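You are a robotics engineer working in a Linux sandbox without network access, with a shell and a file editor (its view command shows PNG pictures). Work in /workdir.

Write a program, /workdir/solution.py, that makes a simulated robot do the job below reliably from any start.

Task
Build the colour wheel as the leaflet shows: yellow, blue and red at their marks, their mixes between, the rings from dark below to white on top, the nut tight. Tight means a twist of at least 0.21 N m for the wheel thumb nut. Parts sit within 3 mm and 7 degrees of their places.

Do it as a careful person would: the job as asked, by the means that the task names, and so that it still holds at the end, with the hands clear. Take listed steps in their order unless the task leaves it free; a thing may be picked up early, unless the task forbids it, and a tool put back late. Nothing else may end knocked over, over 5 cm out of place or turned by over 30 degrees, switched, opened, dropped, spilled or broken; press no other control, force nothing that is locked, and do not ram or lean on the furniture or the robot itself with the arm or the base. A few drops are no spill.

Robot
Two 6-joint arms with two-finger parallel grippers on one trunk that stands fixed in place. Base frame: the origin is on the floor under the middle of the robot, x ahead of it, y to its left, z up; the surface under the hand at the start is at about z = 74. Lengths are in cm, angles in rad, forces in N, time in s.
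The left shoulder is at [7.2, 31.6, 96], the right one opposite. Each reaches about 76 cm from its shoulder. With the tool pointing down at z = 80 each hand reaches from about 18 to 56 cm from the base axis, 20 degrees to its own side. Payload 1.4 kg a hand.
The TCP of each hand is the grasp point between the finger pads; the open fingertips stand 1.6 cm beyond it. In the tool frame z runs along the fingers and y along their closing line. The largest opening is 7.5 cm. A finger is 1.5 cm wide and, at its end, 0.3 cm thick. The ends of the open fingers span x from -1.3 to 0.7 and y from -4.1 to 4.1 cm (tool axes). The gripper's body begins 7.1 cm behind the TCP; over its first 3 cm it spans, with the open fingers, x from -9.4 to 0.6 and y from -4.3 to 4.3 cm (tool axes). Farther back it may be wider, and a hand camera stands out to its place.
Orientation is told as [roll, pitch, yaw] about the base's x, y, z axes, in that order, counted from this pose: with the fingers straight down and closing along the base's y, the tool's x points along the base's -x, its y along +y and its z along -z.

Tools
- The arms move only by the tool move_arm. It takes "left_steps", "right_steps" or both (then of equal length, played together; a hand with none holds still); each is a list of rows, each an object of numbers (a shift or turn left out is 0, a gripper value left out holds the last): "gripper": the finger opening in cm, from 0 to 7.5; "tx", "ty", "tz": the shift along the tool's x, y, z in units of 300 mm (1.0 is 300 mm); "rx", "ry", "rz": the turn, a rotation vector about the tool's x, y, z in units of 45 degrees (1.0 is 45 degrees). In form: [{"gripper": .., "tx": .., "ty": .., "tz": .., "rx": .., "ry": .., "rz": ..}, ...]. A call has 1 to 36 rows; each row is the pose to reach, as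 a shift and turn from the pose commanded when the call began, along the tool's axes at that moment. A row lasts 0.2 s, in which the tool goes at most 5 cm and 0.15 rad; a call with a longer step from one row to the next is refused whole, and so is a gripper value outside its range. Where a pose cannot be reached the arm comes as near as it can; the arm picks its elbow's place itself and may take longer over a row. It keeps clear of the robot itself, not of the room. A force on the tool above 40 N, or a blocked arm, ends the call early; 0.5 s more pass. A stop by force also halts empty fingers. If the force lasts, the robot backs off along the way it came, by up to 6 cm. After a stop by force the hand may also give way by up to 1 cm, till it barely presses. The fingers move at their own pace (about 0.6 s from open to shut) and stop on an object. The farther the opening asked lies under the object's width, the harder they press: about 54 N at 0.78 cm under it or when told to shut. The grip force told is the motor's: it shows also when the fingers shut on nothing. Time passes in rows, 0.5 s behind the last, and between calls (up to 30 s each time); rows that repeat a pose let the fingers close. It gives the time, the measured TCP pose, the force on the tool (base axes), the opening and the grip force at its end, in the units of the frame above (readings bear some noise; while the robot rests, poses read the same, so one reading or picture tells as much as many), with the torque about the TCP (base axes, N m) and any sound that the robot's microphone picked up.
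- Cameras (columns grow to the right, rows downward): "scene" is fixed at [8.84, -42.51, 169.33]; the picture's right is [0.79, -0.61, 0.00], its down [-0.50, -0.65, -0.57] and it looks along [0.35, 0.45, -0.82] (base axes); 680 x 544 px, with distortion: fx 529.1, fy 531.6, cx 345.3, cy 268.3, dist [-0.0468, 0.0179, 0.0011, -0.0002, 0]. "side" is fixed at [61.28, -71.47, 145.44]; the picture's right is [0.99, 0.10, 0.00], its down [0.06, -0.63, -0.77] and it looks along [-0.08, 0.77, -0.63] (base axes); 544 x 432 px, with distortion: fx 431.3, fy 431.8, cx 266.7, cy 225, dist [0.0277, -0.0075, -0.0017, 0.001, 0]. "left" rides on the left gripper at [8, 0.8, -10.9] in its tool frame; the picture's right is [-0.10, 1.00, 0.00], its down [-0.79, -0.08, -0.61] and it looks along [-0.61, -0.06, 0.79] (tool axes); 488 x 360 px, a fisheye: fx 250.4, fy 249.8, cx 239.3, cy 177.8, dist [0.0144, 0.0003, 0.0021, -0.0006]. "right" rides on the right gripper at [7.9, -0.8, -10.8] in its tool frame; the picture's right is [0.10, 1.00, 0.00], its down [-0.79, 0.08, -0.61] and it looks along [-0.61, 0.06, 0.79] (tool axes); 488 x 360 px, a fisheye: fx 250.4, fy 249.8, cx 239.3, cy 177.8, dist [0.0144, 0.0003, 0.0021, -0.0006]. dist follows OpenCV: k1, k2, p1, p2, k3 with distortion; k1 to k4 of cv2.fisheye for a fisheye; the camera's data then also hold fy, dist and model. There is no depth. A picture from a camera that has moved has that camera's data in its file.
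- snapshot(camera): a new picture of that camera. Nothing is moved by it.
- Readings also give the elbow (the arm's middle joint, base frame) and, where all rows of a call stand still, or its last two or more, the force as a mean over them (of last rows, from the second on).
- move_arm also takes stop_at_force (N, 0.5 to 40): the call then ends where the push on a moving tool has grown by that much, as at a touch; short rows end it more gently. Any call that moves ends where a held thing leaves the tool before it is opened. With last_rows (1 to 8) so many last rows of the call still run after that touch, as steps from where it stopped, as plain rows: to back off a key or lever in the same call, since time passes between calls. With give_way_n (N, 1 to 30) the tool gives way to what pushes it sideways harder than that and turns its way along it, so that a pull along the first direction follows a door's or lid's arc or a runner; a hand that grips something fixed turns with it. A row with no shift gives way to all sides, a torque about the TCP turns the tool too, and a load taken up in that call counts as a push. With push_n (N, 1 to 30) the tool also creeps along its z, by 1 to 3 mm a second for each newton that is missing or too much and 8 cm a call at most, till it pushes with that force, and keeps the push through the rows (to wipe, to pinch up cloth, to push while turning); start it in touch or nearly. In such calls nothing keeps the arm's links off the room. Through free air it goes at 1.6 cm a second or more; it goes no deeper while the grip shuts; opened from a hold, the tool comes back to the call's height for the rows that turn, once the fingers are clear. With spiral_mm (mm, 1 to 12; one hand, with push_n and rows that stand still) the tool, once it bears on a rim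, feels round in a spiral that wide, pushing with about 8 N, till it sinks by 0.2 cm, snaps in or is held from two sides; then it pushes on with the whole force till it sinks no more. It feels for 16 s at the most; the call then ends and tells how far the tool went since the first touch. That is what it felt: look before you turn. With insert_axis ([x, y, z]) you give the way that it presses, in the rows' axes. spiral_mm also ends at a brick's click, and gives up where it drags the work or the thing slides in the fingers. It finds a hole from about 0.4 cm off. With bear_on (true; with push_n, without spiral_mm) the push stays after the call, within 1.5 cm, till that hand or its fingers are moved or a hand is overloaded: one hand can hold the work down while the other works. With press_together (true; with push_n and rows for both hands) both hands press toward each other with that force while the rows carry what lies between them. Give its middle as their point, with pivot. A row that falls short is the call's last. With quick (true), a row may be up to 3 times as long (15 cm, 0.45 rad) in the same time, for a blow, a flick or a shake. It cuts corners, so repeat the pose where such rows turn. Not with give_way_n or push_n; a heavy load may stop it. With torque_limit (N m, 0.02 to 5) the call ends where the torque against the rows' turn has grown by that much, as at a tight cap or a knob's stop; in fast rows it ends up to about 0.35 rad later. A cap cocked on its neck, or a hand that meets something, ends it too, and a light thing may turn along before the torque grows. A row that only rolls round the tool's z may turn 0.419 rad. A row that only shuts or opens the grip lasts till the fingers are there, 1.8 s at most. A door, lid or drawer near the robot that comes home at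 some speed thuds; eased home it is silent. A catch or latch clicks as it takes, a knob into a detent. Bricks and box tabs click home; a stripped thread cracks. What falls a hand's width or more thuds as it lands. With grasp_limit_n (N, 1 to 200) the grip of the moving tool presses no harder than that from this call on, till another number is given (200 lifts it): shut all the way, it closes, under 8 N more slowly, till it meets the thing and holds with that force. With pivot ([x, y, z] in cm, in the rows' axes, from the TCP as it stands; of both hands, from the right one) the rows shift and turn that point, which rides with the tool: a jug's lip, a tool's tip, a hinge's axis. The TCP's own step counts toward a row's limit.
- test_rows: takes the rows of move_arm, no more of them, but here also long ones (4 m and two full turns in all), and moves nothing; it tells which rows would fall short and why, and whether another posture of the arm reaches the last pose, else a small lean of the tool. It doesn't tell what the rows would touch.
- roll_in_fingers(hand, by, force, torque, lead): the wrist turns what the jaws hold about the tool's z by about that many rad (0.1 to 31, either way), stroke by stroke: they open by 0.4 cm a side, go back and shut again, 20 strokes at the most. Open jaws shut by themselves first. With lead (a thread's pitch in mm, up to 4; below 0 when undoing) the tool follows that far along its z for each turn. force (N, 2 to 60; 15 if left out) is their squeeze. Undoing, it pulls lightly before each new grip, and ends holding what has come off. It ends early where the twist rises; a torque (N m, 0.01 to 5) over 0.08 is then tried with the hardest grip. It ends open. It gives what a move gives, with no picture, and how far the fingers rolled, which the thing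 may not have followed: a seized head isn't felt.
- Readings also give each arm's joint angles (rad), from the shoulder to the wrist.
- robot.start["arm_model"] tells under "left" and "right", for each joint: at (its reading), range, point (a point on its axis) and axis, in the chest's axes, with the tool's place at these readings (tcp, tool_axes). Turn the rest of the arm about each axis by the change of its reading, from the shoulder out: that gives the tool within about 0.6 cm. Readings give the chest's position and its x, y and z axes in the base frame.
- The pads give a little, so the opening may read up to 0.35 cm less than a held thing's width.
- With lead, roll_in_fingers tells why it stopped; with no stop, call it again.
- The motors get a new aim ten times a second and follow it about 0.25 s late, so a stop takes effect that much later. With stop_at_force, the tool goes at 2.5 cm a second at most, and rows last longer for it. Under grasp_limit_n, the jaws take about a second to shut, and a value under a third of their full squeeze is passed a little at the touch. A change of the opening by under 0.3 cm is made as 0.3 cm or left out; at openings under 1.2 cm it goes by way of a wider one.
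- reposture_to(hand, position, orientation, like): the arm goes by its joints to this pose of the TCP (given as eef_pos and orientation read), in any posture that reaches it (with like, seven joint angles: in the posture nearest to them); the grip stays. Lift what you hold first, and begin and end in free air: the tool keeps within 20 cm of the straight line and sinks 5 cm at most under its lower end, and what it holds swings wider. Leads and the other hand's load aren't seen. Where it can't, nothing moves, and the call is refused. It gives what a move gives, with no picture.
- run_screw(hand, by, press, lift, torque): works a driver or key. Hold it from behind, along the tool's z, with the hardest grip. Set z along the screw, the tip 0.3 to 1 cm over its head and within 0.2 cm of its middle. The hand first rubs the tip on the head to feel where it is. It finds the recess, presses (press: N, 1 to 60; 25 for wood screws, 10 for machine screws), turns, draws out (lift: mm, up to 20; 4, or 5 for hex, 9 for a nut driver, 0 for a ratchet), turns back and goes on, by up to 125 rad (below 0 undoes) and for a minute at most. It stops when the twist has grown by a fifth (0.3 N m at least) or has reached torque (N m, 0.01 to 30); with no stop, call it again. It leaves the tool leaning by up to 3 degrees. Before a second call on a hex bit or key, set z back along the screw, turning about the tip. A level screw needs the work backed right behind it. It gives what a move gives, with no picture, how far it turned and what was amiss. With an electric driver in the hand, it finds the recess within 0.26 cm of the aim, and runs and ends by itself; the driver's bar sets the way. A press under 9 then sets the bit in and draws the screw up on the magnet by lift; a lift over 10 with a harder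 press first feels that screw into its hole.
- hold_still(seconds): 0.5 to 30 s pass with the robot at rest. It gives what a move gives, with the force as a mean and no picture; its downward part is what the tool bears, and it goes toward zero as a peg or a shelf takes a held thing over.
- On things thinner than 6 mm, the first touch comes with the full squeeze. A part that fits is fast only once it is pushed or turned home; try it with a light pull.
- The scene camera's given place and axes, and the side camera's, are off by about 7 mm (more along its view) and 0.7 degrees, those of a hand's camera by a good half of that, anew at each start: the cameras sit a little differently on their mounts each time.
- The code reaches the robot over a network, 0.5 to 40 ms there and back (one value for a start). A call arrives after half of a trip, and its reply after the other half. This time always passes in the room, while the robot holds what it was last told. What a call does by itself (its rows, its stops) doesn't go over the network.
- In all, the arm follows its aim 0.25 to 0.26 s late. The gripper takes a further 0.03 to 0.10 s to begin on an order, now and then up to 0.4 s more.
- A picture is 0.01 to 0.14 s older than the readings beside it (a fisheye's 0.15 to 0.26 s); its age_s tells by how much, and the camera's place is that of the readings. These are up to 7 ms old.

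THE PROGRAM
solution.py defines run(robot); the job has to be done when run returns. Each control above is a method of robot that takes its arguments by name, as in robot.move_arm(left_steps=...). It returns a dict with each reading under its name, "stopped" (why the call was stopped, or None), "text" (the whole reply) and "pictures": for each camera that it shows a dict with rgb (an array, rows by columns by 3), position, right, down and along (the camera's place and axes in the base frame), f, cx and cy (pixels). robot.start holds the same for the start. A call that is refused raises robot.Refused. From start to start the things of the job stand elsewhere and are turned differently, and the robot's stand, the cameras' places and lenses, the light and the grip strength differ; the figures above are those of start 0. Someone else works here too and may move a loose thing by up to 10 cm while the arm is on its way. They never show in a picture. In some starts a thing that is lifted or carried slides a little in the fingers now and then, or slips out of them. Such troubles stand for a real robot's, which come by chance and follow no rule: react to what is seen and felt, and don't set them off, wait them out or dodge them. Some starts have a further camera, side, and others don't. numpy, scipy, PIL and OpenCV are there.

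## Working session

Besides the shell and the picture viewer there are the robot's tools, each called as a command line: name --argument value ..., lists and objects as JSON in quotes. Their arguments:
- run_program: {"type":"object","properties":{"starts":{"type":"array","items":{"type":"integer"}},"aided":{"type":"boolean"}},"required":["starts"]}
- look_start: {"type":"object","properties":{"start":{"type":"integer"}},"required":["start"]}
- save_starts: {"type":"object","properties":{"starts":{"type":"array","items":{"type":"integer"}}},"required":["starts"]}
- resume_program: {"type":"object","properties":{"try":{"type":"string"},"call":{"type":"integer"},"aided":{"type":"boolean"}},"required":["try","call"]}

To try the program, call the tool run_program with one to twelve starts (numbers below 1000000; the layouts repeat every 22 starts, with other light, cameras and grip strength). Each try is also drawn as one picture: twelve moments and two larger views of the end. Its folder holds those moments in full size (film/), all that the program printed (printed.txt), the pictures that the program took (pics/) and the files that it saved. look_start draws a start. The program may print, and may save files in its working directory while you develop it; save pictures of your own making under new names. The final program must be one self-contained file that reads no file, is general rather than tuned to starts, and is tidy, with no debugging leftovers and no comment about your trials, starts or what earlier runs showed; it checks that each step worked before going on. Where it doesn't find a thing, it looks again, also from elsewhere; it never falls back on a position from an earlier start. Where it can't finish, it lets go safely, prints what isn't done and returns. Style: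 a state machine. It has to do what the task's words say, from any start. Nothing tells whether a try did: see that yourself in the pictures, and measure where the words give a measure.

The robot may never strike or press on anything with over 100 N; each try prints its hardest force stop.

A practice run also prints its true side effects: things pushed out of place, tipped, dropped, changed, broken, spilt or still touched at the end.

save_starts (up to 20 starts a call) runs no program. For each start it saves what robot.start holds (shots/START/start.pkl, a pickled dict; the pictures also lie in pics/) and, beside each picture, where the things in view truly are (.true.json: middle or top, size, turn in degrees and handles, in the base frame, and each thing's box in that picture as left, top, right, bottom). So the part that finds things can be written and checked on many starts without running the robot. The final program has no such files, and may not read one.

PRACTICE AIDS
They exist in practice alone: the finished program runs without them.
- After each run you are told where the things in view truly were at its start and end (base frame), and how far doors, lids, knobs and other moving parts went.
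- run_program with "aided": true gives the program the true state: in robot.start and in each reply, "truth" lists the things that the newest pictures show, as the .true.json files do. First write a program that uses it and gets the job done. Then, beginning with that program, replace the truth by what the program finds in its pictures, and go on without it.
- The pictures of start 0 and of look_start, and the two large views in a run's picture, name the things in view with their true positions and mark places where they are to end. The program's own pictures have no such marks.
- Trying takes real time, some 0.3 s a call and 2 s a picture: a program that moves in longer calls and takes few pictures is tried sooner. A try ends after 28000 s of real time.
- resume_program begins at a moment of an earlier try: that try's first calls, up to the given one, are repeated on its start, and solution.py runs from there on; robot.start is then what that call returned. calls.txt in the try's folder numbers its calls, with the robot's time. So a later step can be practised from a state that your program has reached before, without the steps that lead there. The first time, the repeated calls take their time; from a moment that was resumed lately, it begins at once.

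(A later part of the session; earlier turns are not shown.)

```bash
cd /workdir && cat src/p5_plan.py
```

```text
# ---------------------------------------------------------------------------- room to move, and grasps

def grid(xs, ys, zs):
    return np.array([[x, y, z] for x in xs for y in ys for z in zs], float)


FINGER_SKIN = np.array([[x, y, z] for z, thick in ((1.62, 0.2), (1, 0.3), (0.3, 0.4), (-0.5, 0.5), (-1.5, 0.7),
                                                   (-2.7, 1.2), (-4, 1.7), (-5.5, 2.4))
                        for x in np.linspace(0.85 * z - 1.8, 0.87, round(4 - 0.7 * z)) for y in (0.05, thick)])
HAND_BULK = np.r_[grid(np.linspace(-9.4, 0.95, 8), np.linspace(-6, 6, 9), [-6.5]),
                  grid([-9.4, 0.95], np.linspace(-5, 5, 7), [-8.3, -10.1]),
                  extrude(circle(3.3, 12), -13, -17) + [-4.4, 0, 0],
                  grid(np.linspace(0, 7, 6), [0], [-11.2]),
                  grid([7.3, 10.2], [-2.3, -0.8, 0.8, 2.3], [-11.8]), grid([8.7], [-2.3, -0.8, 0.8, 2.3], [-10.3])]
SHUT_HAND_BULK = HAND_BULK.clip([-99, -4.4, -99], [99, 4.4, 99])


def finger_skin(opening):
    return np.r_[finger_points(FINGER_SKIN, 1, opening), finger_points(FINGER_SKIN, -1, opening)]


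def wall_beside(board):
    return NEAREST_WALL if board is None else board[1, 3] + TABLE_HALF


class Relief:
    """How high things stand on the table, once with a narrow and once with a wide berth round them."""
    STEP, CORNER = 0.2, np.array([10.0, -85.0])

    def __init__(self, board, wheel, parts):
        self.board = board
        self.narrow = np.full((400, 850), TABLE_Z, np.float32)
        self.narrow[:, self.cells(np.array([0, wall_beside(board)]))[1]:] = 200
        self.add(extrude(oblong(0, 17, 45), 0, 91))     # the robot's own stand
        if board is not None:
            self.add(apply(board, extrude(oblong(0, *BOARD_HALF), 0, 0)))
            self.add(apply(board, extrude(LEAFLET, 0, 35)))
        if wheel is not None:
            self.add(apply(wheel, extrude(circle(DISC_RADIUS, 24), 0, 0)))
            self.add(apply(wheel, extrude(circle(0.6, 8), 0, POST_HEIGHT)))
            for angle in np.arange(12) * 30 * DEG:
                self.add(apply(wheel @ turn(UP * angle), extrude(oblong(PEG_RADIUS, 0.8, 0.4), 0, PEG_HEIGHT)))
        for part in parts:
            self.add(apply(wheel @ part.seat if part.fitted else part.T, part.corners))
        self.wide = cv2.dilate(self.narrow, cv2.getStructuringElement(cv2.MORPH_ELLIPSE, (13, 13)))

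    def cells(self, points):
        return ((points[..., :2] - self.CORNER) / self.STEP).round().astype(np.int32)

    def add(self, points):
        mask = np.zeros(self.narrow.shape, np.uint8)
        cv2.fillConvexPoly(mask, cv2.convexHull(np.ascontiguousarray(self.cells(points)[:, ::-1])), 1)
        np.maximum(self.narrow, points[:, 2].max(), out=self.narrow, where=mask > 0)

    def height(self, points, wide=False):
        cells = np.clip(self.cells(points), 0, np.array(self.narrow.shape) - 1)
        return (self.wide if wide else self.narrow)[cells[..., 0], cells[..., 1]]

    def headroom(self, T, points, wide=False):
        points = apply(T, points)
        return (points[:, 2] - self.height(points, wide)).min()

    def inland(self, place):
        """Whether a place is well away from the table's edges."""
        return (place[..., 0] > 24) & (abs(place[..., 1] - self.board[1, 3]) < TABLE_HALF - 8)

    def screens(self, target, eye):
        """Whether something stands between a place and a camera."""
        line = np.linspace(target, eye, 30)
        line = line[norm((line - target)[:, :2], axis=1) > 3.5]
        return bool((self.height(line, wide=True) > line[:, 2]).any())


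def route(arm, relief, goal, points):
    """The lowest way to a pose, up, across and down, on which these points of the hand clear everything."""
    start, end = arm.T, arm.solve(goal)[0]
    for z in min(start[2, 3], goal[2, 3]) + np.array([0, 2.5, 5, 8, 12, 17, 23]):
        a, b = (arm.solve(raised(T, z - T[2, 3]))[0] if z > T[2, 3] + 0.5 else q
                for T, q in ((start, arm.q), (goal, end)))
        if all(relief.headroom(arm.pose_at(q), points, wide=True) > 1.3
               for q in np.linspace(a, b, 3 * len(arm.leg(a, b)))):
            break
    stops = [arm.q, a, b, end]
    return [q for a, b in zip(stops, stops[1:]) if a is not b for q in arm.leg(a, b)]


def facing(arm, target, spot, lean, roll=0.0):
    """The tool's pose in which the target lies at a spot given in tool axes."""
    R = tool_axes(heading(target - arm.shoulder), lean * DEG, roll * DEG)
    return pose(R, target - R @ spot)


def viewpoints(arm, relief, target, distances):
    """Poses from which the hand camera sees a place; first those from which it shows near by and a little aslant."""
    rated = []
    for distance, lean, (roll, aside) in product(distances, range(-10, 51, 10),
                                                 ((0, 0), (90, 0), (-90, 0), (90, 0.4), (-90, -0.4))):
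        T = facing(arm, target, [4.5 - distance / 8, aside * distance, distance], lean, roll)
        eye = apply(T, arm.mount[:3, 3])
        slant = math.acos(unit(eye - target)[2])
        rated.append((distance / 8 + abs(slant / DEG - 32) / 10 + abs(roll) / 70 + 3 * relief.screens(target, eye), T))
    for _, T in sorted(rated, key=lambda entry: entry[0]):
        if arm.solve(T)[1] > 1 and relief.headroom(T, np.r_[finger_skin(7.5), HAND_BULK], wide=True) > 1.5:
            yield T


def sighting_poses(arm, relief, target, count):
    """Widely differing poses from which the hand camera sees the wheel, in the order of a short tour."""
    found = []
    for _ in range(600):
        aside, lean, roll, *spot = RANDOM.uniform([-1.3, 0, -1.7, -3, -6, 13], [1.3, 0.8, 1.7, 8, 6, 21])
        R = tool_axes(heading(target - arm.shoulder) + aside, lean, roll - aside)
        T = pose(R, target - R @ spot)
        q, room = arm.solve(T)
        if room > 1.5 and relief.headroom(T, np.r_[finger_skin(7.5), HAND_BULK], wide=True) > 3.5:
            found.append((q * [3, 2, 1, 1, 1, 0.5], T))
    chosen, tour = found[:1], []
    while len(chosen) < min(count, len(found)):
        chosen.append(max(found, key=lambda entry: min(norm(entry[0] - q) for q, _ in chosen)))
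    while chosen:
        last = tour[-1] if tour else facing(arm, target, [0, 0, 0], 20)
        tour.append(chosen.pop(np.argmin([norm((T - last)[:3, :3]) for _, T in chosen]))[1])
    return tour


Grasp = namedtuple('Grasp', 'T width final cost')           # T: the tool in the part's axes; final: fit for the seat
Plan = namedtuple('Plan', 'cost arm grasp opening direct')  # direct: the part isn't set down on its way


def pinch(part, direction, lean, along=0.0, gap=0.4):
    """The tool in a part's axes, its lowest corner gap above the part's foot, and the width between its fingers."""
    R = tool_axes(0, lean)
    tip = FINGER_TIP[[0, 2]] @ R.T
    place = np.array([along - 0.8 * math.sin(lean), 0, gap - part.height / 2 - tip[:, 2].min()])
    outline = part.body.edges['point'] @ rot(UP * direction)
    ahead = outline[:, 0] - place[0]
    across = outline[(ahead < tip[1, 0] + 0.9) & (ahead > tip[0, 0] - 0.5 - 1.5 * math.tan(lean)), 1]
    place[1] = (across.min() + across.max()) / 2
    return turn(UP * direction) @ pose(R, place), np.ptp(across)


def square_grasps(part):
    """Ways to hold a part for fitting it: a block by its inner and outer face, the nut with the wrist above it."""
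    if part.round:
        ways = [(k * 15 * DEG, 0, 0.35) for k in range(24)]
    else:
        ways = [(side * 90 * DEG, along, gap) for side in (1, -1)
                for along, gap in ((0, 0.4), (0.5, 0.4), (-0.5, 0.4), (0, 0.75))]
    return [Grasp(pinch(part, direction, degrees * DEG, along, gap)[0], part.width,
                  part.name != 'nut' or 15 <= degrees <= 25, ((degrees - 10) / 25) ** 2 + 2 * abs(along) + 3 * gap - 1)
            for degrees in range(-15, 56, 5) for direction, along, gap in ways]


def fetching_grasps(part):
    """Further ways to hold a part, good only for bringing it to a better place.

    A block is safe between its inner and outer face, or between a slanted side and the corner across from it.
    It may creep out of any other hold, so those are a last resort.
    """
    ways = []
    for direction, along in product(range(0, 360, 15), (0,) if part.round else (0, -0.5, -1)):
        skew = 0 if part.round else abs((direction + 45) % 90 - 45)
        unsafe = not part.round and abs(direction % 180 - 90) > 15
        ways.append((direction, along, (skew / 12) ** 1.5 + 2 * along ** 2 + 7 * unsafe))
    if not part.round:
        corner = (part.corners[1] @ rot(UP * 15 * DEG))[0]
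        ways += [(direction, side * corner + along, 0.5 + 6 * along ** 2)
                 for direction, side in ((15, 1), (345, 1), (165, -1), (195, -1)) for along in (0, -0.4)]
    return [Grasp(*pinch(part, direction * DEG, degrees * DEG, along, gap), False,
                  cost + min(degrees, 50) / 40 + 2 * gap + 0.2)
            for degrees in range(0, 86, 5) for direction, along, cost in ways for gap in (0.4, 0.75)
            if degrees >= 30 or cost < 1.5]


def strain(arm, T, rise=3.5):
    """A cost for working at a pose and above it: small in the middle of the arm's range, infinite outside."""
    q, room = arm.solve(T)
    if room > 0:
        room = min(room, arm.solve(raised(T, rise))[1])
    if room <= 0:
        return math.inf
    flatness = max(0, tilt_of(T) / DEG - 40)
    return 1.5 / (room + 0.1) + 0.15 * (q[4] - math.pi / 2) ** 2 + 0.05 * q[5] ** 2 + 0.25 * flatness


def free_opening(relief, T, width, spares=(1.8, 1.3, 0.9)):
    """The opening with which the hand can stand round a part without touching anything else, if there is one."""
    if relief.headroom(T, HAND_BULK, wide=True) > 0.4:
        for opening in np.minimum(7.5, np.add(width, spares)):
            if opening >= width + min(spares) and min(relief.headroom(T, finger_skin(gap))
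                                                      for gap in (opening + 0.4, width + 0.2)) > 0.1:
                return opening
    return None


def seating(arm, relief, wheel, part, hold, play=0.0):
    """The cost of bringing a part to its seat with the tool at hold, and the part's pose on the wheel when let go.

    A block may be let go as much as play above its seat.
    """
    if not part.round:
        T = wheel @ part.seat @ hold
        cost = strain(arm, T)
        free = cost < math.inf and free_opening(relief, raised(T, play), part.width, (0.6,))
        return cost if free else math.inf, part.seat
    rise = POST_HEIGHT + 2.5 - part.seat[2, 3]
    if part.name == 'nut':
        seat, sweep = nut_stroke(arm, raised(wheel @ part.seat, 1.5), hold)
        cost = strain(arm, seat @ hold, 2.5) + 2 * (MAX_SWEEP - sweep) if sweep > 50 * DEG else math.inf
        return cost, inv(wheel) @ seat
    seats = [turn(UP * k * 15 * DEG) @ part.seat for k in range(24)]
    costs = [strain(arm, wheel @ seat @ hold, rise) for seat in seats]
    for index in np.argsort(costs)[:4]:
        for fall in np.arange(0, 3.7 if costs[index] < math.inf else 0, 0.4):
            seat = raised(seats[index], fall)
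            if relief.headroom(wheel @ seat @ hold, HAND_BULK, wide=True) > 0.5:
                return costs[index] + 0.15 * fall, seat
    return math.inf, part.seat


MAX_SWEEP = 120 * DEG


def nut_stroke(arm, nut, hold):
    """The nut's pose where a stroke of the hand begins, and how far the hand can turn it clockwise from there."""
    middle = upright(nut[:3, 3], heading(nut[:3, 3] - arm.shoulder) - heading(hold[:3, 2]))
    for sweep in np.linspace(MAX_SWEEP, 0, 13):
        if min(arm.solve(middle @ turn(UP * side * sweep / 2) @ hold)[1] for side in (1, -1)) > 1.8:
            break
    return middle @ turn(UP * sweep / 2), sweep


def seat_options(arms, relief, wheel, part):
    """Each (cost, arm, grasp) with which the part can be brought to its seat, the cheapest first."""
    options, known = [], {}
    for index, grasp in enumerate(square_grasps(part)):
        for arm in arms if grasp.final else []:
            key = arm.hand, index // 24 if part.round else index
            if key not in known:
                known[key] = seating(arm, relief, wheel, part, grasp.T)[0]
            if known[key] < math.inf:
                options.append((grasp.cost + known[key], arm, grasp))
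    return sorted(options, key=lambda option: option[0])


def picks(options, relief, T, count, shunned=()):
    """The cheapest of some (cost, arm, grasp) with which a part lying at T can be taken."""
    ranked = [(cost + strain(arm, T @ grasp.T) + 3 * sum(norm((T @ grasp.T - S)[:3, :3]) < 0.3 for S in shunned),
               arm, grasp) for cost, arm, grasp in options if arm.distance(T[:3, 3]) < 75]
    found = []
    for cost, arm, grasp in sorted(ranked, key=lambda option: option[0]):
        opening = cost < math.inf and len(found) < count and free_opening(relief, T @ grasp.T, grasp.width)
        if opening:
            found.append(Plan(cost + max(0.0, grasp.width + 1.8 - opening), arm, grasp, opening, True))
    return sorted(found, key=lambda plan: plan.cost)


def clear_places(relief, part):
    """Places on the table or the board with nothing near, where the part could be set down."""
    around = np.c_[np.r_[circle(1.5, 6), circle(3.5, 12), circle(5.5, 20)], np.zeros(38)]
    for place in filter(relief.inland, grid(np.arange(25, 60, 3), np.arange(-44, 57, 4), [0])):
        floor = relief.height(place + around, wide=True)
        if floor.max() < BOARD_Z + 0.1 and np.ptp(relief.height(place + around[:18], wide=True)) < 0.1:
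            yield place + UP * (relief.height(place) + part.height / 2)


def stance(part, hold):
    """How a held part meets a level floor: flat, or tipped where the hand would otherwise lie too low."""
    T = turn(hold[:3, 1] * max(0.0, math.acos(-hold[2, 2]) - 45 * DEG))
    return raised(T, -part.height / 2 - apply(T, part.corners)[:, 2].min())


def staging(arm, relief, part, hold, width, finals):
    """The cost of setting a held part down and taking it anew for its seat, and where it would lie."""
    held, places = stance(part, hold) @ hold, []
    finals = finals[:48 if part.round else 8]
    taker = finals[0][1] if finals else arm
    for place in clear_places(relief, part):
        yaw = heading(place - arm.shoulder) - heading(np.cross(held[:3, 1], UP))
        cost = strain(arm, upright(place, yaw) @ held) + norm(place - part.T[:3, 3]) / 30
        places.append((cost + abs(taker.distance(place) - 42) / 6, place, yaw))
    found = [(math.inf, None)]
    for _, place, yaw in sorted(places, key=lambda entry: entry[0])[:16:2]:
        for stop in (upright(place, yaw + k * 22.5 * DEG) for k in range(-4, 5, 4 if part.round else 1)):
            cost = strain(arm, stop @ held) + norm(place - part.T[:3, 3]) / 60
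            if cost < math.inf and free_opening(relief, raised(stop @ held, 0.5), width):
                found.append((cost + min([plan.cost for plan in picks(finals, relief, stop, 1)] + [30]), stop))
    return min(found, key=lambda entry: entry[0])


def make_plan(arms, relief, part, finals, shunned):
    """How to take a part: straight to its seat if that goes well, else to a better place. None: out of reach."""
    plans = picks(finals, relief, part.T, 4, shunned)
    if not plans or plans[0].cost > 6:
        options = [(grasp.cost, arm, grasp) for grasp in square_grasps(part) + fetching_grasps(part) for arm in arms]
        for plan in picks(options, relief, part.T, 6, shunned)[::3]:
            onward = staging(plan.arm, relief, part, plan.grasp.T, plan.grasp.width, finals)[0]
            plans.append(plan._replace(cost=plan.cost + 2 + onward, direct=False))
    return min((plan for plan in plans if plan.cost < math.inf), key=lambda plan: plan.cost, default=None)


TOUCH_REACH = 73.2      # how far from a shoulder the fingertips can still be set on a part


def upended(T):
    return tilt_of(T) > 50 * DEG


def drag_ways(arms, relief, part):
    """Straight shifts that take a part nearer or into the open, the best first; an upended part is pushed over."""
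    centre, outline = part.T[:3, 3], apply(part.T, part.body.edges['point'])
    halo = np.r_[outline, outline + 1.8 * unit((outline - centre) * [1, 1, 0])]
    floor = TABLE_Z if centre[2] - part.height / 2 < TABLE_Z + 0.3 else max(BOARD_Z, outline[:, 2].min())
    ways = grid(*[np.arange(-50, 51) / 2] * 2, [0]).reshape(101, 101, 3)
    reach = np.min([norm((centre + ways - arm.shoulder)[..., :2], axis=2) for arm in arms], 0)
    under, around = relief.height(outline + ways[:, :, None]), relief.height(halo + ways[:, :, None])
    blocked = (under > floor + 0.1).sum(2)
    free = (blocked <= blocked[50, 50]) & (reach <= max(reach[50, 50], TOUCH_REACH))
    cost = (np.maximum(0, abs(reach - 45) - 15) / 2 + 6 * (around > max(floor, BOARD_Z) + 0.1).mean(2)
            + 0.5 * (np.ptp(under, axis=2) > 0.5) + 3 * ~relief.inland(centre + ways))

    def at(table, way):
        return table[round(50 + 2 * way[0]), round(50 + 2 * way[1])]

    if upended(part.T):
        return sorted((side * 5.2 * unit(part.T[:3, 2] * [1, 1, 0]) for side in (1, -1)), key=lambda way: at(cost, way))
    present = cost[50, 50]
    for _ in range(70):     # a place counts nearly as good as the best one that it leads to
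        cost = np.where(free, np.minimum(cost, cv2.erode(cost, None) + 0.035), 99)
    rated = []
    for direction in unit(np.c_[circle(1, 24), np.zeros(24)]):
        ray = takewhile(lambda way: at(free, way), (direction * step / 2 for step in range(28)))
        rated.append(min(((at(cost, way) + 0.02 * norm(way), way) for way in ray), key=lambda entry: entry[0]))
    rated.sort(key=lambda entry: entry[0])
    return [way + 0.5 * unit(way) for value, way in rated if value < present - 0.3 and norm(way) > 0.7]


def touches(arm, part, way):
    """Poses in which a corner of the shut fingertips lies in the part's hole, or behind a part that is upended."""
    if upended(part.T):
        spots = [(0, part.T[:3, 3] - 2.7 * unit(way) + 0.6 * UP)]
    else:
        hole = apply(part.T, [*part.hole, part.height / 2]) - 0.2 * unit(way)
        inward = unit((arm.shoulder - hole) * [1, 1, 0])
        spots = [(8 * inset, hole + inset * inward) for inset in (0, 0.4, 0.8)]
    rated = []
    for (cost, spot), lean, roll in product(spots, (5, 15, 30, 40, 46, 50, 54, 58), (0, 40, -40, 60, -60, 80, -80)):
        T = facing(arm, spot, [0.87, 0, 1.62], lean, roll)
        rated.append((cost + strain(arm, T, 4.5) + (abs(roll) / 50) ** 3 + lean / 50, T))
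    return [T for cost, T in sorted(rated, key=lambda entry: entry[0]) if cost < math.inf]


def plan_drag(arms, relief, part):
    """The arm, its pose on the part and the shift with which to drag a part that can't be taken well; else None."""
    ways = drag_ways(arms, relief, part)[:6]
    for arm in sorted(arms, key=lambda arm: abs(arm.distance(part.T[:3, 3]) - 42)):
        for way, T in ((way, T) for way in ways for T in touches(arm, part, way)):
            stations = [shift(way * share) @ T for share in (1, 0.75, 0.5, 0.25, 0)]
            if all(strain(arm, S) < math.inf and relief.headroom(S, SHUT_HAND_BULK, wide=True) > 0.7
                   and relief.headroom(S, finger_skin(0.4)) > 0.1 for S in stations):
                return arm, T, way
    return None
```

```bash
cd /workdir && sed -n 1,330p src/p6_job.py
```

```text
# ---------------------------------------------------------------------------- the job

WORK_DISTANCE = 38.5    # how far before the shoulders the wheel has to stand for all of it to be in reach
LOOKOUTS = [(40, 12), (64, 14), (64, 44), (38, 44)]     # places to search, y counted from the board to each side
PATIENCE = 24           # attempts at one step
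GENTLE = 15             # N: a squeeze that doesn't shoot a block out by its slanted sides
RUBS = [0, 0.9, -0.6]   # outward from the post, for a part that rests on the rim of its peg
HOPS = [(0, 0), (0.25, 0), (-0.25, 0), (0, 0.25), (0, -0.25), (0.45, 0), (-0.45, 0)]    # along and across the view
AWKWARD = 8             # the cost of a grasp above which the part is rather dragged to a better place first
NUT_OPENING = 4.7
NUT_TWIST = 0.34        # N m over the reading for a nut that runs free; 0.21 is asked for


class WheelLost(Exception):
    """The wheel isn't where it was last seen."""


class Job:
    """The state machine: each state is a method that returns the next state."""

    def __init__(self, robot):
        self.robot = robot
        self.arms = [Arm(robot, hand) for hand in SIDE]
        self.parts = [Part(name) for name in LEAFLET_ORDER]
        self.bare_wheel = wheel_shape()
        self.wheel = self.home = self.board = self.scene = None
        self.arm = self.part = self.plan = self.blocker = None
        self.hold = self.nut_hold = None    # the tool in the axes of the part it carries, and of the nut it turns
        self.shunned, self.obstacles, self.free_twists = [], [], [0.1]
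        self.attempts = self.misses = self.drags = self.surveys = self.clearings = 0
        self.lost, self.reviewed = True, False

    def run(self, state):
        while state is not None and self.attempts < 2 * PATIENCE:
            try:
                state = state()
            except WheelLost:
                self.lost, state = True, self.recover
            except (Interrupted, self.robot.Refused):
                self.attempts, state = self.attempts + 1, self.recover
        missing = [part.name for part in self.parts if not part.fitted]
        if missing:
            print('Not done: these parts are not fitted:', ', '.join(missing))
        if self.displaced() > 4:
            print('Not done: the wheel is not back in its place.')

    # What is known, and how to get about in it.

    def relief(self, without=None):
        known = [part for part in self.parts if part is not without and (part.fitted or part.T is not None)]
        return Relief(self.board, self.wheel, known + self.obstacles)

    def built(self):
        return sum((part.body.moved(part.seat) for part in self.parts if part.fitted), self.bare_wheel)

    def displaced(self):
        return 0.0 if self.home is None else norm((self.wheel - self.home)[:2, 3])

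    def work_place(self):
        return np.array([np.mean([arm.shoulder[0] for arm in self.arms]) + WORK_DISTANCE, *self.wheel[1:3, 3]])

    def held(self):
        return self.arm.T @ inv(self.hold)

    def height_over(self, seat):
        return apply(inv(seat), self.held()[:3, 3])[2]

    def on_stud(self, wheel, T):
        """Whether the part in hand is the nut, and at this pose has begun to run down its thread."""
        miss = (inv(wheel) @ T - self.part.seat)[:3, 3]
        return self.part.name == 'nut' and norm(miss[:2]) < 0.5 and abs(miss[2]) < 1.3

    def park(self):
        if self.arm is not None and norm((self.arm.T - self.arm.rest)[:3, 3]) > 3:
            self.travel(self.arm, self.arm.rest, 7.5 if self.hold is None else None)

    def travel(self, arm, goal, opening=None):
        """Moves one arm, and what it holds, through free air; the other arm makes room first."""
        if arm is not self.arm:
            self.park()
        self.arm = arm
        points = np.r_[finger_skin(arm.opening), finger_skin(opening or 0), HAND_BULK]
        if self.hold is not None:
            points = np.r_[points, apply(inv(self.hold), self.part.body.edges['point'])]
        arm.travel(route(arm, self.relief(None if self.hold is None else self.part), goal, points), opening)

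    # Looking.

    def overview(self):
        """The fixed camera's picture, with the arms out of its way."""
        self.park()
        view = View(self.robot.snapshot(camera='scene')['pictures']['scene'])
        if self.scene is not None:
            view.T = self.scene[0]
            view.balance(self.scene[1])
        return view

    def lookouts(self):
        """Pictures of the whole table: first the fixed camera's, then the hands' from one place after another."""
        yield self.overview()
        for arm in self.arms if self.hold is None else [self.arm]:
            for x, y in LOOKOUTS:
                middle = 0 if self.board is None else self.board[1, 3]
                place = np.array([x, middle + SIDE[arm.hand] * y, TABLE_Z]) + RANDOM.uniform(-3, 3, 3) * [1, 1, 0]
                goal = next(viewpoints(arm, self.relief(), place, (25, 32)), None)
                if goal is not None:
                    self.travel(arm, goal, 7.5 if self.hold is None else None)
                    yield arm.look()

    def look_at(self, place, distances, variant=0):
        """A hand camera's picture of a place; each variant is taken from elsewhere."""
        relief = self.relief()
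        arms = sorted(self.arms, key=lambda arm: arm.distance(place) - 5 * (arm is self.arm))
        views = [(arm, goal) for arm in arms for goal in viewpoints(arm, relief, place, distances)]
        if not views:
            return self.overview()
        self.travel(*views[variant * 7 % len(views)], 7.5)
        return self.arm.look()

    def sight_wheel(self, view, doubt):
        """The wheel's pose as this picture has it."""
        fit = track_wheel(view, self.built(), self.wheel, doubt)
        if fit.support < 0.4:
            fit = track_wheel(view, self.built(), self.wheel, doubt + 1.2)
        if fit.support < 0.4:
            raise WheelLost
        self.wheel = level(fit.T, DISC_Z)
        return fit.T

    def accept(self, part, fit):
        """Updates where a loose part lies; False if the fit is too poor for that."""
        if fit.support > 0.5:
            floor = floor_under(apply(fit.T, part.corners), self.board, self.wheel).max()
            flat = tilt_of(fit.T) < 8 * DEG and abs(fit.T[2, 3] - part.height / 2 - floor) < 0.6
            part.T = level(fit.T, fit.T[2, 3]) if flat else fit.T
        return fit.support > 0.5

    def sight_part(self, view, part, doubt):
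        """Whether the picture shows a part just about where it is thought to be."""
        return self.accept(part, track_part(view, part, [part.T], doubt))

    def sight_lying(self, view, part):
        """Whether the picture shows a part near its place, however it is turned and whatever it lies on."""
        fit = track_lying(view, part, part.T, self.board, self.wheel, 0.8)
        if fit.support < 0.7:
            farther = track_lying(view, part, part.T, self.board, self.wheel, 1.8)
            perched = track_part(view, part, headings(part, part.T), spread(0.8, 0.8, 12, 18))
            fit = max(fit, farther, key=lambda fit: fit.support)
            fit = perched if perched.support > fit.support + 0.08 else fit
        if fit.support < 0.62:
            standing = track_upended(view, part, part.T, self.board, self.wheel)
            fit = standing if standing.support > fit.support + 0.08 else fit
        return self.accept(part, fit)

    def sight_held(self, view):
        """Updates how the part sits in the fingers, as far as the picture shows it, and masks it out."""
        camera, view.T = view.T, self.arm.mount
        fit = Fit(inv(self.hold), 0.45, 0)
        for doubt in ([0.2, 0.08, 0.2, 1 * DEG, 4 * DEG, 1 * DEG], [0.7, 0.15, 0.7, 4 * DEG, 15 * DEG, 4 * DEG]):
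            if fit.support < 0.65:
                fit = max(fit, track_part(view, self.part, [inv(self.hold)], np.array(doubt), (0.3, 0.2, 0.15)),
                          key=lambda fit: fit.support)
        view.cover(apply(fit.T, self.part.corners), 4)
        view.T, self.hold = camera, inv(fit.T)

    def sight_seat(self, seat):
        """Looks at the held part and the wheel together, and gives the seat's pose."""
        view = self.arm.look()
        self.sight_held(view)
        return self.sight_wheel(view, 0.3) @ seat

    def seated(self, wheel, part):
        miss = offset(inv(wheel) @ part.T, part.seat)
        return norm(miss[:2]) < 0.3 and abs(miss[2]) < 0.35 and (part.round or abs(miss[5]) < 7 * DEG)

    # Handling.

    def approach(self, arm, grasp, opening):
        """Brings the open fingers down round the part, correcting by sight; False if it has gone or is in the way."""
        part, planned = self.part, self.part.T
        self.travel(arm, raised(planned @ grasp, 3.8), opening)
        if not self.sight_part(arm.look(), part, spread(0.4, 0.4, 4, 5)) or norm((part.T - planned)[:2, 3]) > 1.3:
            return False
        goal = aimed = part.T @ grasp
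        arm.settle(goal, arm.senses(goal), 2.6)
        if norm(offset(goal, arm.T)[:3]) > 0.35:
            aimed = nudge(goal, np.clip(offset(goal, arm.T), -0.6, 0.6))
            arm.settle(aimed, arm.senses(goal), 2.6)
        if 0.25 < arm.T[2, 3] - goal[2, 3] < 0.9:
            arm.slide(raised(aimed, goal[2, 3] - arm.T[2, 3]), start=aimed)
        if norm(offset(goal, arm.T)[:3]) > 0.9:
            self.shunned.append(goal)
            arm.slide(raised(arm.T, 4))
            return False
        return True

    def release(self, opening):
        """Eases off, then opens the fingers."""
        self.arm.follow([self.arm.q])
        if self.hold is not None:
            self.part.T, self.hold = self.held(), None
        self.arm.grip(opening)

    def let_go(self, spare, rise):
        self.release(self.arm.opening + spare)
        self.arm.slide(raised(self.arm.T, rise))

    def thread(self, seat, hover, entry, sweep=0.0):
        """Lines the held part up over its peg or post and lets it down to entry, turning it by sweep if it's the nut.

        The seat is given in the wheel's axes, and the heights are counted from it. Gives the seat as it was seen
        once the part has gone on, else None.
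        """
        arm = self.arm
        aimed = self.wheel @ raised(seat, hover) @ self.hold
        self.travel(arm, raised(aimed, 2.5))
        senses = arm.senses(aimed)
        hops = HOPS[:4] if sweep else list(HOPS)
        for _ in range(len(hops) + 3):
            arm.settle(aimed, senses)
            seen = self.sight_seat(seat)
            miss = offset(seen @ shift(UP * hover) @ self.hold, arm.T)
            aimed = nudge(aimed, miss)
            if arm.solve(aimed)[1] < -0.7 or not hops:
                break
            if norm(miss[:3]) > 0.6 or norm(miss[3:]) > 3 * DEG:
                continue
            along, across = hops.pop(0)
            lowered = shift(along * np.cross(aimed[:3, 1], UP) + across * aimed[:3, 1]) @ raised(aimed, entry - hover)
            arm.settle(lowered, senses)
            if sweep:
                arm.swing(raised(seen, entry), self.hold, -sweep, force=-3 * UP)
            for rub in [] if sweep else RUBS:
                if self.height_over(seen) > entry + 0.12:
                    arm.slide(shift(rub * seen[:3, 0]) @ lowered, pace=0.25, force=-2.5 * UP, rest=2)
            if self.height_over(seen) < entry + 0.12:
                return seen
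            arm.slide(raised(arm.T, 2))
            if sweep:
                arm.swing(raised(seen, 2) @ turn(-UP * sweep), self.hold, sweep)
        return None

    def stroke(self, start, sweep):
        """Turns the gripped nut in steps that shorten as it binds; True once it resists with the wanted twist."""
        turned, twists = 0.0, [0.0]
        while turned < sweep - DEG:
            step = min(sweep - turned, (18 if twists[-1] < 0.1 else 5 if twists[-1] < NUT_TWIST else 1.5) * DEG)
            path = [start @ turn(-UP * (turned + step * share)) @ self.nut_hold for share in (1 / 3, 2 / 3, 1)]
            self.arm.follow([self.arm.solve(T)[0] for T in path], force=-UP, rest=1)
            turned += step
            twists.append(self.arm.twist - np.median(self.free_twists))
            if twists[-1] < 0.15:
                self.free_twists.append(self.arm.twist)
            if min(twists[-2:]) >= NUT_TWIST:
                return True
        return False

    def move_wheel(self, place):
        """Grips the post, or the rings on it, takes some of the weight and slides the wheel to a place."""
        fitted = [part for part in self.parts if part.fitted]
        height = 5.6 if sum(part.round for part in fitted) in (2, 3) else 4.0
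        middle, way = self.wheel[:3, 3] + UP * height, (place - self.wheel[:3, 3]) * [1, 1, 0]
        arm = min(self.arms, key=lambda arm: max(arm.distance(middle), arm.distance(place)))
        self.travel(arm, raised(facing(arm, middle, [-0.3, 0, 0.4], 37), 7), 7.5)
        grip = facing(arm, apply(self.sight_wheel(arm.look(), 0.5), UP * height), [-0.3, 0, 0.4], 37)
        arm.slide(grip)
        arm.grip(0)
        goal = shift(way) @ grip
        try:
            for _ in range(3 if arm.opening > 0.5 else 0):
                arm.slide(goal, force=unit(way) * 6 + (3 + len(fitted) / 8) * UP, rest=2)
                miss = way - offset(arm.T, grip)[:3] * [1, 1, 0]
                if norm(miss) < 0.8:
                    break
                goal = shift(np.clip(miss, -2, 2)) @ goal
            arm.follow([arm.q] * 3)
        finally:
            self.wheel = shift(offset(arm.T, grip)[:3] * [1, 1, 0]) @ self.wheel
        arm.grip(7.5)
        arm.slide(raised(arm.T, 8))
        self.sight_wheel(arm.look(), 1.0)

    # States: getting ready.

    def begin(self):
        """Takes both arms out of the fixed camera's way."""
        for arm in self.arms:
            arm.travel(arm.leg(arm.q, arm.solve(arm.rest)[0]), 7.5)
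        return self.choose

    def choose(self):
        """Takes up what is due next; every step comes back here, whether it has worked or not."""
        if self.attempts > 4 and self.part is self.blocker and self.hold is None:
            self.blocker = None
        part = self.blocker or next((part for part in self.parts if not part.fitted), None)
        if part is not self.part:
            self.part, self.shunned = part, []
            self.attempts = self.misses = self.drags = 0
        self.attempts += 1
        if self.attempts > PATIENCE:
            return self.withdraw if self.hold is None else self.set_down
        if self.lost:
            return self.locate_wheel
        if self.hold is not None:
            return self.carry
        if part is None:
            return self.return_wheel if self.displaced() > (2 if self.attempts < 5 else 4) else self.withdraw
        if self.surveys and not all(arm.calibrated for arm in self.arms):
            return self.calibrate
        if part.T is None or self.surveys < 2:
            return self.survey
        if part.round and not self.reviewed and not self.blocker:
            return self.review
        if norm(self.wheel[:3, 3] - self.work_place()) > (6 if part.round else 1.8) and self.attempts < 8:
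            return self.draw_wheel
        return self.inspect

    def locate_wheel(self):
        """Looks for the wheel. Its first sighting also sets the fixed camera's tilt and colours, and finds the board."""
        shape = self.built()
        for view in self.lookouts():
            fit = find_wheel(view, shape, [part for part in self.parts if part.fitted])
            if fit.support < 0.4:
                continue
            if self.scene is None and not view.fisheye:
                white = white_of(view, fit.T)
                view.balance(white)
                fit = refine(view, shape, fit.T, spread(1, 1, 0.8, 5), level(fit.T, DISC_Z))
```

```bash
cd /workdir && sed -n 330,620p src/p6_job.py; cat dev/shim.py
```

```text
                fit = refine(view, shape, fit.T, spread(1, 1, 0.8, 5), level(fit.T, DISC_Z))
                view.T = level(fit.T, DISC_Z) @ inv(fit.T) @ view.T
                self.scene = view.T, white
            self.wheel, self.lost = level(fit.T, DISC_Z), False
            self.board = find_board(view, self.wheel) if self.board is None else self.board
            for arm in self.arms:
                arm.wall = wall_beside(self.board)
            break
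        return self.choose

    def survey(self):
        """Looks over the table for the loose parts: once in passing, once for them all, then for the one that's due."""
        loose = [part for part in self.parts if not part.fitted]
        wanted = [[], loose, [self.part]][min(self.surveys, 2)]
        self.surveys += 1
        for view in self.lookouts():
            if view.fisheye or self.misses % 4 < 2:
                for part in self.parts:
                    if part.fitted:
                        view.cover(apply(self.wheel @ part.seat, part.corners), 1)
                found = find_parts(view, loose, self.board, self.wheel)
                for part in loose:
                    T = found.get(part.name, part.T)
                    if part.T is None or (not view.fisheye and norm((T - part.T)[:3, 3]) > 1.5):
                        part.T = T
            if all(part.T is not None for part in wanted):
                break
        return self.choose

    def calibrate(self):
        """Learns an arm's errors from pictures of the wheel, which must not have moved meanwhile."""
        arm = next(arm for arm in self.arms if not arm.calibrated)
        sightings, mounted = [], False
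        for goal in sighting_poses(arm, self.relief(), self.wheel[:3, 3], 11):
            self.travel(arm, goal)
            mounted = mounted or arm.find_fingers()
            view = arm.look()
            fit = track_wheel(view, self.bare_wheel, self.wheel, 1.2 if len(sightings) < 3 else 0.5)
            if fit.support > 0.45 and mounted:
                arm.white = white_of(view, fit.T) if arm.white is None else arm.white
                sightings.append((arm.q, self.wheel @ inv(fit.T) @ arm.T))
                arm.calibrate(sightings)
        fit = refine(self.overview(), self.bare_wheel, self.wheel, spread(0.5, 0.1, 0.3, 3))
        self.lost = self.scene is not None and (fit.support < 0.4 or norm((fit.T - self.wheel)[:2, 3]) > 0.3)
        if not self.lost and len(sightings) >= 9 - self.attempts // 2:
            arm.calibrated, self.attempts = True, 0
        return self.choose

    def draw_wheel(self):
        """Slides the wheel near enough for all of its pegs to be in reach."""
        self.home = self.wheel if self.home is None else self.home
        self.move_wheel(self.work_place())
        return self.choose

    # States: one part's way to its seat.

    def inspect(self):
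        """Looks at the part and its neighbours from close by."""
        part = self.part
        view = self.look_at(part.T[:3, 3], (12, 17, 24, 34), self.misses)
        for other in self.parts:
            if not other.fitted and other.T is not None and 0 < norm((other.T - part.T)[:3, 3]) < 10:
                self.accept(other, track_lying(view, other, other.T, self.board, self.wheel, 0.7))
        at_seat = norm((self.wheel @ part.seat - part.T)[:2, 3]) < 1.2
        if not (at_seat and self.sight_part(view, part, spread(0.4, 0.7, 5, 5)) or self.sight_lying(view, part)):
            self.misses += 1
            part.T = None
            return self.choose
        if norm((self.wheel @ part.seat - part.T)[:2, 3]) < 1.2:
            return self.verdict(view) or self.decide
        return self.decide

    def verdict(self, view):
        """The next state if the part just sighted is on its peg or post, else None."""
        wheel = self.sight_wheel(view, 0.3)
        if self.part.name == 'nut':
            return self.take_nut if self.on_stud(wheel, self.part.T) else None
        self.part.fitted = self.seated(wheel, self.part)
        return self.choose if self.part.fitted else None

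    def decide(self):
        """Plans how to take the part."""
        part, relief = self.part, self.relief(self.part)
        corners = apply(part.T, part.corners)
        sunk = (floor_under(corners, self.board, self.wheel, -1.0) - corners[:, 2]).max()
        part.T = raised(part.T, np.clip(sunk, -0.3, 0.7))
        finals = seat_options(self.arms, relief, self.wheel, part)
        self.plan = None if upended(part.T) else make_plan(self.arms, relief, part, finals, self.shunned)
        return self.drag if self.plan is None or self.plan.cost > AWKWARD + 1.5 * self.drags else self.pick

    def drag(self):
        """Hooks the shut fingers in the part's hole and draws it to a better place; one on its side is pushed over."""
        part, found = self.part, plan_drag(self.arms, self.relief(self.part), self.part)
        self.drags += 1
        if found is None:
            self.misses += 1
            return self.make_room if self.plan is None else self.pick
        arm, touch, way = found
        grasp = inv(part.T) @ raised(touch, 0 if upended(part.T) else 0.6)
        if not self.approach(arm, grasp, 0.0):
            return self.choose
        if upended(part.T):
            arm.slide(shift(way) @ arm.T, pace=0.4)
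            part.T = shift(way / 2) @ part.T
        else:
            touch = raised(part.T @ grasp, -0.9)
            arm.slide(touch, pace=0.4, force=-2 * UP)
            arm.slide(shift(way) @ touch, pace=0.4, start=touch, force=unit(way) - 3 * UP)
            moved = offset(arm.T, touch)[:3]
            if moved[2] > -0.7:     # else the fingers have slid off
                part.T = shift(moved * [1, 1, 0]) @ part.T
        arm.slide(raised(arm.T, 5))
        return self.choose

    def make_room(self):
        """For a part that can be neither taken nor dragged: has its nearest neighbour set aside first."""
        near = [(norm((other.T - self.part.T)[:3, 3]), index) for index, other in enumerate(self.parts)
                if other is not self.part and not other.fitted and other.T is not None]
        if near and min(near)[0] < 10 and self.misses > 1 and self.clearings < 6:
            self.blocker, self.clearings = self.parts[min(near)[1]], self.clearings + 1
        return self.choose

    def pick(self):
        """Takes the part and lifts it."""
        part, (_, arm, grasp, opening, _) = self.part, self.plan
        if not self.approach(arm, grasp.T, opening):
            return self.choose
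        slip = offset(inv(arm.T) @ part.T, inv(grasp.T)) * [1, 0, 1, 0, 1, 0]
        arm.grip(0, 200 if grasp.final or part.round else GENTLE)
        self.hold = inv(nudge(inv(grasp.T), slip))
        if abs(arm.opening - grasp.width + 0.15) > (0.45 if grasp.final or part.round else 1.8):
            self.shunned.append(arm.T)
            self.release(opening)
            arm.slide(raised(arm.T, 4))
            return self.choose
        arm.slide(raised(arm.T, 3))
        self.sight_held(arm.look())
        return self.carry

    def carry(self):
        """Sends the held part to its seat, if it can be brought there the way it sits in the fingers."""
        if self.arm.opening < 1.5:
            self.hold = self.part.T = None
            return self.choose
        relief = self.relief(self.part)
        if (self.blocker or not self.plan.direct
                or seating(self.arm, relief, self.wheel, self.part, self.hold, 0.5)[0] == math.inf):
            return self.set_down
        return self.fit_nut if self.part.name == 'nut' else self.fit_ring if self.part.round else self.fit_block

    def set_down(self):
        """Puts the part down where it can be taken anew, or else back where it lay."""
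        arm, part, relief = self.arm, self.part, self.relief(self.part)
        stop = staging(arm, relief, part, self.hold, arm.opening, seat_options(self.arms, relief, self.wheel, part))[1]
        lying = part.T if stop is None else stop @ stance(part, self.hold)
        self.travel(arm, raised(lying, 3) @ self.hold)
        self.sight_held(arm.look())
        arm.slide(raised(lying, -0.3) @ self.hold, pace=0.5, force=-1.5 * UP)
        if stop is not None and self.height_over(stop) > 1.2:       # something unseen lies there
            self.obstacles.append(Part('blue'))
            self.obstacles[-1].T = stop
            arm.slide(raised(arm.T, 3))
            return self.choose
        self.let_go(1.5, 3.5)
        part.T, self.blocker = lying if stop is None else level(part.T, stop[2, 3]), None
        return self.choose

    def fit_block(self):
        """Puts the block on its peg and presses it down."""
        seat = self.thread(self.part.seat, 2.2, 0.85)
        if seat is None:
            return self.regrasp
        self.arm.slide(raised(self.arm.T, -0.2 - self.height_over(seat)), pace=0.4, force=-2 * UP)
        self.let_go(0.7, 3.5)
        return self.check

    def fit_ring(self):
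        """Threads the ring on the post, and lets it down as far as the hand can go."""
        arm, part = self.arm, self.part
        lowest = seating(arm, self.relief(part), self.wheel, part, self.hold)[1]
        top = level(lowest, POST_HEIGHT + part.height / 2)
        seat = self.thread(top, 0.7, -0.6)
        if seat is None:
            return self.regrasp
        arm.slide(raised(arm.T, lowest[2, 3] - top[2, 3] - self.height_over(seat)), pace=0.5)
        self.let_go(1.5, 3)
        part.T = self.wheel @ part.seat
        return self.check

    def fit_nut(self):
        """Sets the nut on the stud and starts it with a first turn."""
        start, sweep = nut_stroke(self.arm, raised(self.wheel, POST_HEIGHT + self.part.height / 2), self.hold)
        if self.thread(inv(self.wheel) @ start, 0.7, -0.4, sweep) is None:
            return self.regrasp
        self.let_go(1.5, 3)
        self.attempts //= 2
        return self.check

    def regrasp(self):
        """Gives up on the way the part is held."""
        self.shunned.append(self.part.T @ self.hold)
        self.plan = self.plan._replace(direct=False)
        return self.choose

    def check(self):
        """Makes sure by sight that the part has gone to its place."""
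        view = self.arm.look()
        return self.sight_part(view, self.part, spread(0.3, 0.5, 4, 4)) and self.verdict(view) or self.choose

    # States: the nut.

    def take_nut(self):
        """Brings the open hand down round the nut on its stud."""
        options = seat_options(self.arms, self.relief(self.part), self.wheel, self.part)
        if not options:
            return self.choose
        _, arm, grasp = options[0]
        self.nut_hold, self.part.T = grasp.T, nut_stroke(arm, self.part.T, grasp.T)[0]
        return self.run_nut if self.approach(arm, grasp.T, NUT_OPENING) else self.choose

    def run_nut(self):
        """Turns the nut on, stroke by stroke, until it is tight or gets no further."""
        arm, nut, hold, heights = self.arm, self.part, self.nut_hold, []
        while len(heights) < 12 or heights[-1] < heights[-12] - 0.1:
            heights.append(nut.T[2, 3])
            start, sweep = nut_stroke(arm, nut.T, hold)
            back = wrap(heading(start[:3, 0]) - heading((arm.T @ inv(hold))[:3, 0]))
            arm.swing(start @ turn(-UP * back), hold, back)
            arm.grip(0)
            if abs(arm.opening - nut.width + 0.1) > 0.5:
                break
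            tight = self.stroke(start, sweep)
            self.release(NUT_OPENING)
            nut.T = upright(start[:3, 3], heading((arm.T @ inv(hold))[:3, 0]))
            view = arm.look()
            if not self.sight_part(view, nut, spread(0.3, 0.3, 2, 1)):
                break
            if tight:
                nut.fitted = self.seated(self.sight_wheel(view, 0.3), nut)
                break
        return self.recover

    # States: finishing, and trouble.

    def review(self):
        """Looks the blocks over once more before the rings hide them; one that doesn't show in its seat is taken up again."""
        doubtful = [part for part in self.parts if not part.round]
        for variant in range(3):
            view = self.look_at(self.wheel[:3, 3], (19, 24), variant)
            wheel = self.sight_wheel(view, 0.5)
            for part in list(doubtful):
                part.T = wheel @ part.seat
                if self.sight_part(view, part, spread(0.15, 0.15, 1, 2)) and self.seated(wheel, part):
                    doubtful.remove(part)
            if not doubtful:
                break
        for part in doubtful:
            part.T, part.fitted = self.wheel @ part.seat, False
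        self.reviewed = True
        return self.choose

    def return_wheel(self):
        """Slides the wheel back to where it stood."""
        self.move_wheel(self.home[:3, 3])
        return self.choose

    def recover(self):
        """After a move that ended early: frees the hand, and finds out whether it still has its part."""
        arm = self.arm
        if arm is None:
            return self.begin
        if self.hold is not None:
            arm.command([arm.aim] * 4)
            if arm.opening < 1.5:
                self.hold = self.part.T = None
        if self.hold is None or self.on_stud(self.wheel, self.held()):
            self.release(arm.opening + 1.5)
        arm.slide(raised(arm.T, 4))
        if self.hold is not None:
            self.sight_held(arm.look())
        return self.choose

    def withdraw(self):
        """Takes the hands clear."""
        self.park()


def run(robot):
    job = Job(robot)
    job.run(job.begin)


# ======== development shim ========
import pickle, time, traceback, os
np.set_printoptions(precision=2, suppress=True, linewidth=200)
_LOG = open('log.txt', 'w'); _REC = []; _N = dict(calls=0, pics=0, t=0.0); _U = np.array([1, 1, 1, DEG, DEG, DEG]); _CMD = []; _STATES = {}
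def log(*a, force=False):
    if force or not DEV.get('quiet') or 'REPLY' in str(a[0]) or 'Trace' in str(a[0]): print(*a, file=_LOG, flush=True)
class _Robot:
    def __init__(s, r): s.r = r; s.start = r.start; s.Refused = r.Refused
    def __getattr__(s, name):
        f = getattr(s.r, name)
        def g(**k):
            try: rep = f(**k)
            except s.Refused as e:
                log('  REFUSED', name, e); raise
            _N['calls'] += 1
            if name == 'snapshot':
                _N['pics'] += 1; p = dict(rep['pictures'][k['camera']]); _N['last'] = len(_PICS); _PICS.append((_N['calls'], k['camera'], p))
            else:
                _N['t'] = rep.get('t', _N['t'])
                extra = [l for l in rep['text'].split('\n') if l.strip() and not any(l.startswith(p) for p in ('t:', 'left_', 'right_', 'chest', 'left joints allow', 'right joints allow', 'stops so far', 'stopped in'))]
                if name == 'reposture_to': log('  RESYNC', k['hand'])
                if rep['stopped'] or extra: log('  REPLY', name, rep['stopped'], extra)
            return rep
        return g
_PICS = []
def _wrapfit(name):
    f = globals()[name]
    def g(view, what, T, *a, **k):
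        if _N.get('inner'): return f(view, what, T, *a, **k)
        _N['inner'] = 1
        try: fit = f(view, what, T, *a, **k)
        finally: _N['inner'] = 0
        nm = what.name if name != 'track_wheel' else 'wheel'
        if name == 'track_part': T = T[0]
        if name == 'track_lying': a = (('lying', a[2]),)
        if name == 'track_upended': a = ('upended',)
        _REC.append(dict(i=len(_REC), pic=_N['last'], cam=view.T.copy(), name=nm, prior=T, T=fit.T, sup=fit.support, blind=np.packbits(view.blind > 0),
                         fitted=[p.name for p in _JOB.parts if p.fitted], args=a, kw=k, white=getattr(_JOB.arm, 'white', None)))
        log(f'   #{len(_REC)-1} {nm} {fit.support:.2f}/{fit.count}', offset(fit.T, T) / _U, f'tilt{tilt_of(fit.T)/DEG:.0f}' if name in ('track_lying', 'track_upended') else '')
        return fit
    globals()[name] = g
_wrapfit('track_part'); _wrapfit('track_wheel'); _wrapfit('track_lying'); _wrapfit('track_upended')
_fp = find_parts
def find_parts(*a):
    _N['inner'] = 1
    try: r = _fp(*a)
    finally: _N['inner'] = 0
    log('   found', {k: T[:2, 3].round().tolist() for k, T in r.items()})
    return r
_pd = plan_drag
def plan_drag(arms, relief, part):
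    r = _pd(arms, relief, part)
    log('   DRAG', part.T[:3, 3], f'tilt{tilt_of(part.T)/DEG:.0f}', 'plan', _JOB.plan and round(_JOB.plan.cost, 1), r and (r[0].hand, f'lean{tilt_of(r[1])/DEG:.0f}', f'roll{r[0].solve(r[1])[0][5]/DEG:.0f}', f'room{r[0].solve(r[1])[1]:.1f}', r[2]))
    return r
_follow = Arm.follow
def follow(s, path, *a, **k):
    q0, aim0, lead0 = s.q, s.aim, s.lead.copy()
    try: _follow(s, path, *a, **k)
    finally:
        _CMD.append(dict(hand=s.hand, q0=q0, aim0=aim0, path=np.array(path), aim=s.aim, q=s.q, lead=lead0, force=k.get('force'), call=_N['calls'], reply={k: v for k, v in s.reply.items() if k not in ('pictures', 'text')}))
        log(f"  c{_N['calls']} {s.hand[0]} n{len(path)} at", s.T[:3, 3], 'miss', offset(s.T, s.pose_at(path[-1])) / _U, *(['F', np.array(k['force'])] if k.get('force') is not None else []), f'op{s.opening:.2f} tw{s.twist:.2f}')
Arm.follow = follow
_grip = Arm.grip
def grip(s, *a, **k):
    _grip(s, *a, **k); log(f"  c{_N['calls']} grip", a, f'op{s.opening:.2f}', s.reply[s.hand + '_finger_force'])
Arm.grip = grip
_ss = Job.sight_seat
def sight_seat(s, seat):
    r = _ss(s, seat)
    if r is not None: log('   MISS', offset(inv(r) @ s.arm.T @ inv(s.hold), np.eye(4)) / _U)
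    return r
Job.sight_seat = sight_seat
_ho = Job.height_over
def height_over(s, seat):
    r = _ho(s, seat)
    if _N.get('ho') != _N['calls']: log('   OVER', offset(inv(seat) @ s.arm.T @ inv(s.hold), np.eye(4)) / _U)
    _N['ho'] = _N['calls']; return r
Job.height_over = height_over
def _save():
    for c, cam, p in _PICS:
        if not isinstance(p['rgb'], bytes): p['rgb'] = cv2.imencode('.png', np.asarray(p['rgb']), [cv2.IMWRITE_PNG_COMPRESSION, 1])[1].tobytes()
    pickle.dump(dict(rec=_REC, pics=_PICS, cmd=_CMD, states=_STATES), open('rec.pkl', 'wb'))
def _freeze(job):
    d = {k: v for k, v in job.__dict__.items() if k not in ('obstacles', 'robot', 'arms', 'parts', 'bare_wheel', 'arm', 'part', 'plan')}
    d['_arms'] = [{k: v for k, v in a.__dict__.items() if k not in ('robot', 'reply')} for a in job.arms]
    d['_parts'] = [{k: v for k, v in p.__dict__.items() if k not in ('body', 'shape', 'seat', 'corners', 'colour', 'width', 'height', 'hole')} for p in job.parts]
    d['_arm'] = job.arm and job.arm.hand; d['_part'] = job.part and job.part.name
    d['_plan'] = job.plan and (job.plan.cost, job.plan.arm.hand, tuple(job.plan.grasp)) + tuple(job.plan[3:])
    return pickle.dumps(d)
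def _thaw(job, blob):
    d = pickle.loads(blob); arms = {a.hand: a for a in job.arms}
    for a, x in zip(job.arms, d.pop('_arms')): a.__dict__.update(x); a.astray = x.get('astray', False); a.calibrated = x.get('calibrated', True)
    saved = {x['name']: x for x in d.pop('_parts')}; job.parts = [p for p in job.parts if p.name in saved]
    for p in job.parts: p.__dict__.update(saved[p.name])
    job.arm = arms.get(d.pop('_arm')); job.part = {p.name: p for p in job.parts}.get(d.pop('_part')); pl = d.pop('_plan')
    job.plan = pl and Plan(pl[0], arms[pl[1]], (Grasp(*pl[2]) if len(pl[2]) == 4 else Grasp(pl[2][0], 4, True, 0)), pl[3], pl[4] if isinstance(pl[4], bool) else pl[4] is None); job.lost = False; job.surveys = 2; job.__dict__.update(d)
    for a in job.arms: a.wall = wall_beside(job.board); a.rest = Arm(job.robot, a.hand).rest
def _wrapstate(name):
    f = getattr(Job, name)
    def g(s):
        _STATES.setdefault(_N['calls'], (name, _freeze(s)))
        extra = ''
        if name == 'pick': extra = f'{s.plan.arm.hand} cost{s.plan.cost:.1f} lean{math.acos(-s.plan.grasp.T[2,2])/DEG:.0f} final{s.plan.grasp.final} op{s.plan.opening:.1f} direct{s.plan.direct} at{s.part.T[:3,3]} tilt{tilt_of(s.part.T)/DEG:.0f}'
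        log(f"S {name} {s.part and s.part.name} c{_N['calls']} t{_N['t']:.0f} a{s.attempts}", extra, force=True)
        _N['states'] = _N.get('states', 0) + 1
        if _N['states'] > DEV.get('max_states', 900) or (name == 'inspect' and s.part.name == DEV.get('until')): raise KeyboardInterrupt
        return f(s)
    g.__name__ = name; g.__wrapped__ = f
    setattr(Job, name, g)
DEV = {}
#CONFIG#
for _n in 'begin locate_wheel survey calibrate draw_wheel choose inspect decide drag make_room pick carry set_down regrasp fit_block fit_ring fit_nut take_nut run_nut tighten check review return_wheel recover withdraw'.split():
    if hasattr(Job, _n): _wrapstate(_n)
def run(robot):
    global _JOB
    _JOB = job = Job(_Robot(robot)); state = job.begin
    if 'resume' in DEV:
        run_, call = DEV['resume']; name, blob = pickle.load(open(f'/workdir/runs/{run_}/rec.pkl', 'rb'))['states'][call]
        _thaw(job, blob); _N['calls'] = DEV.get('call', call); state = getattr(job, DEV.get('state', name))
    if 'call' in DEV:
        for a in job.arms: a.aim, a.astray = None, True; a.read(robot.start)
    if 'setup' in DEV: DEV['setup'](job)
    try: job.run(state)
    except KeyboardInterrupt: log('CUT')
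    except Exception: log(traceback.format_exc()); print(traceback.format_exc()[-600:])
    finally: log('END', _N); _save()
```

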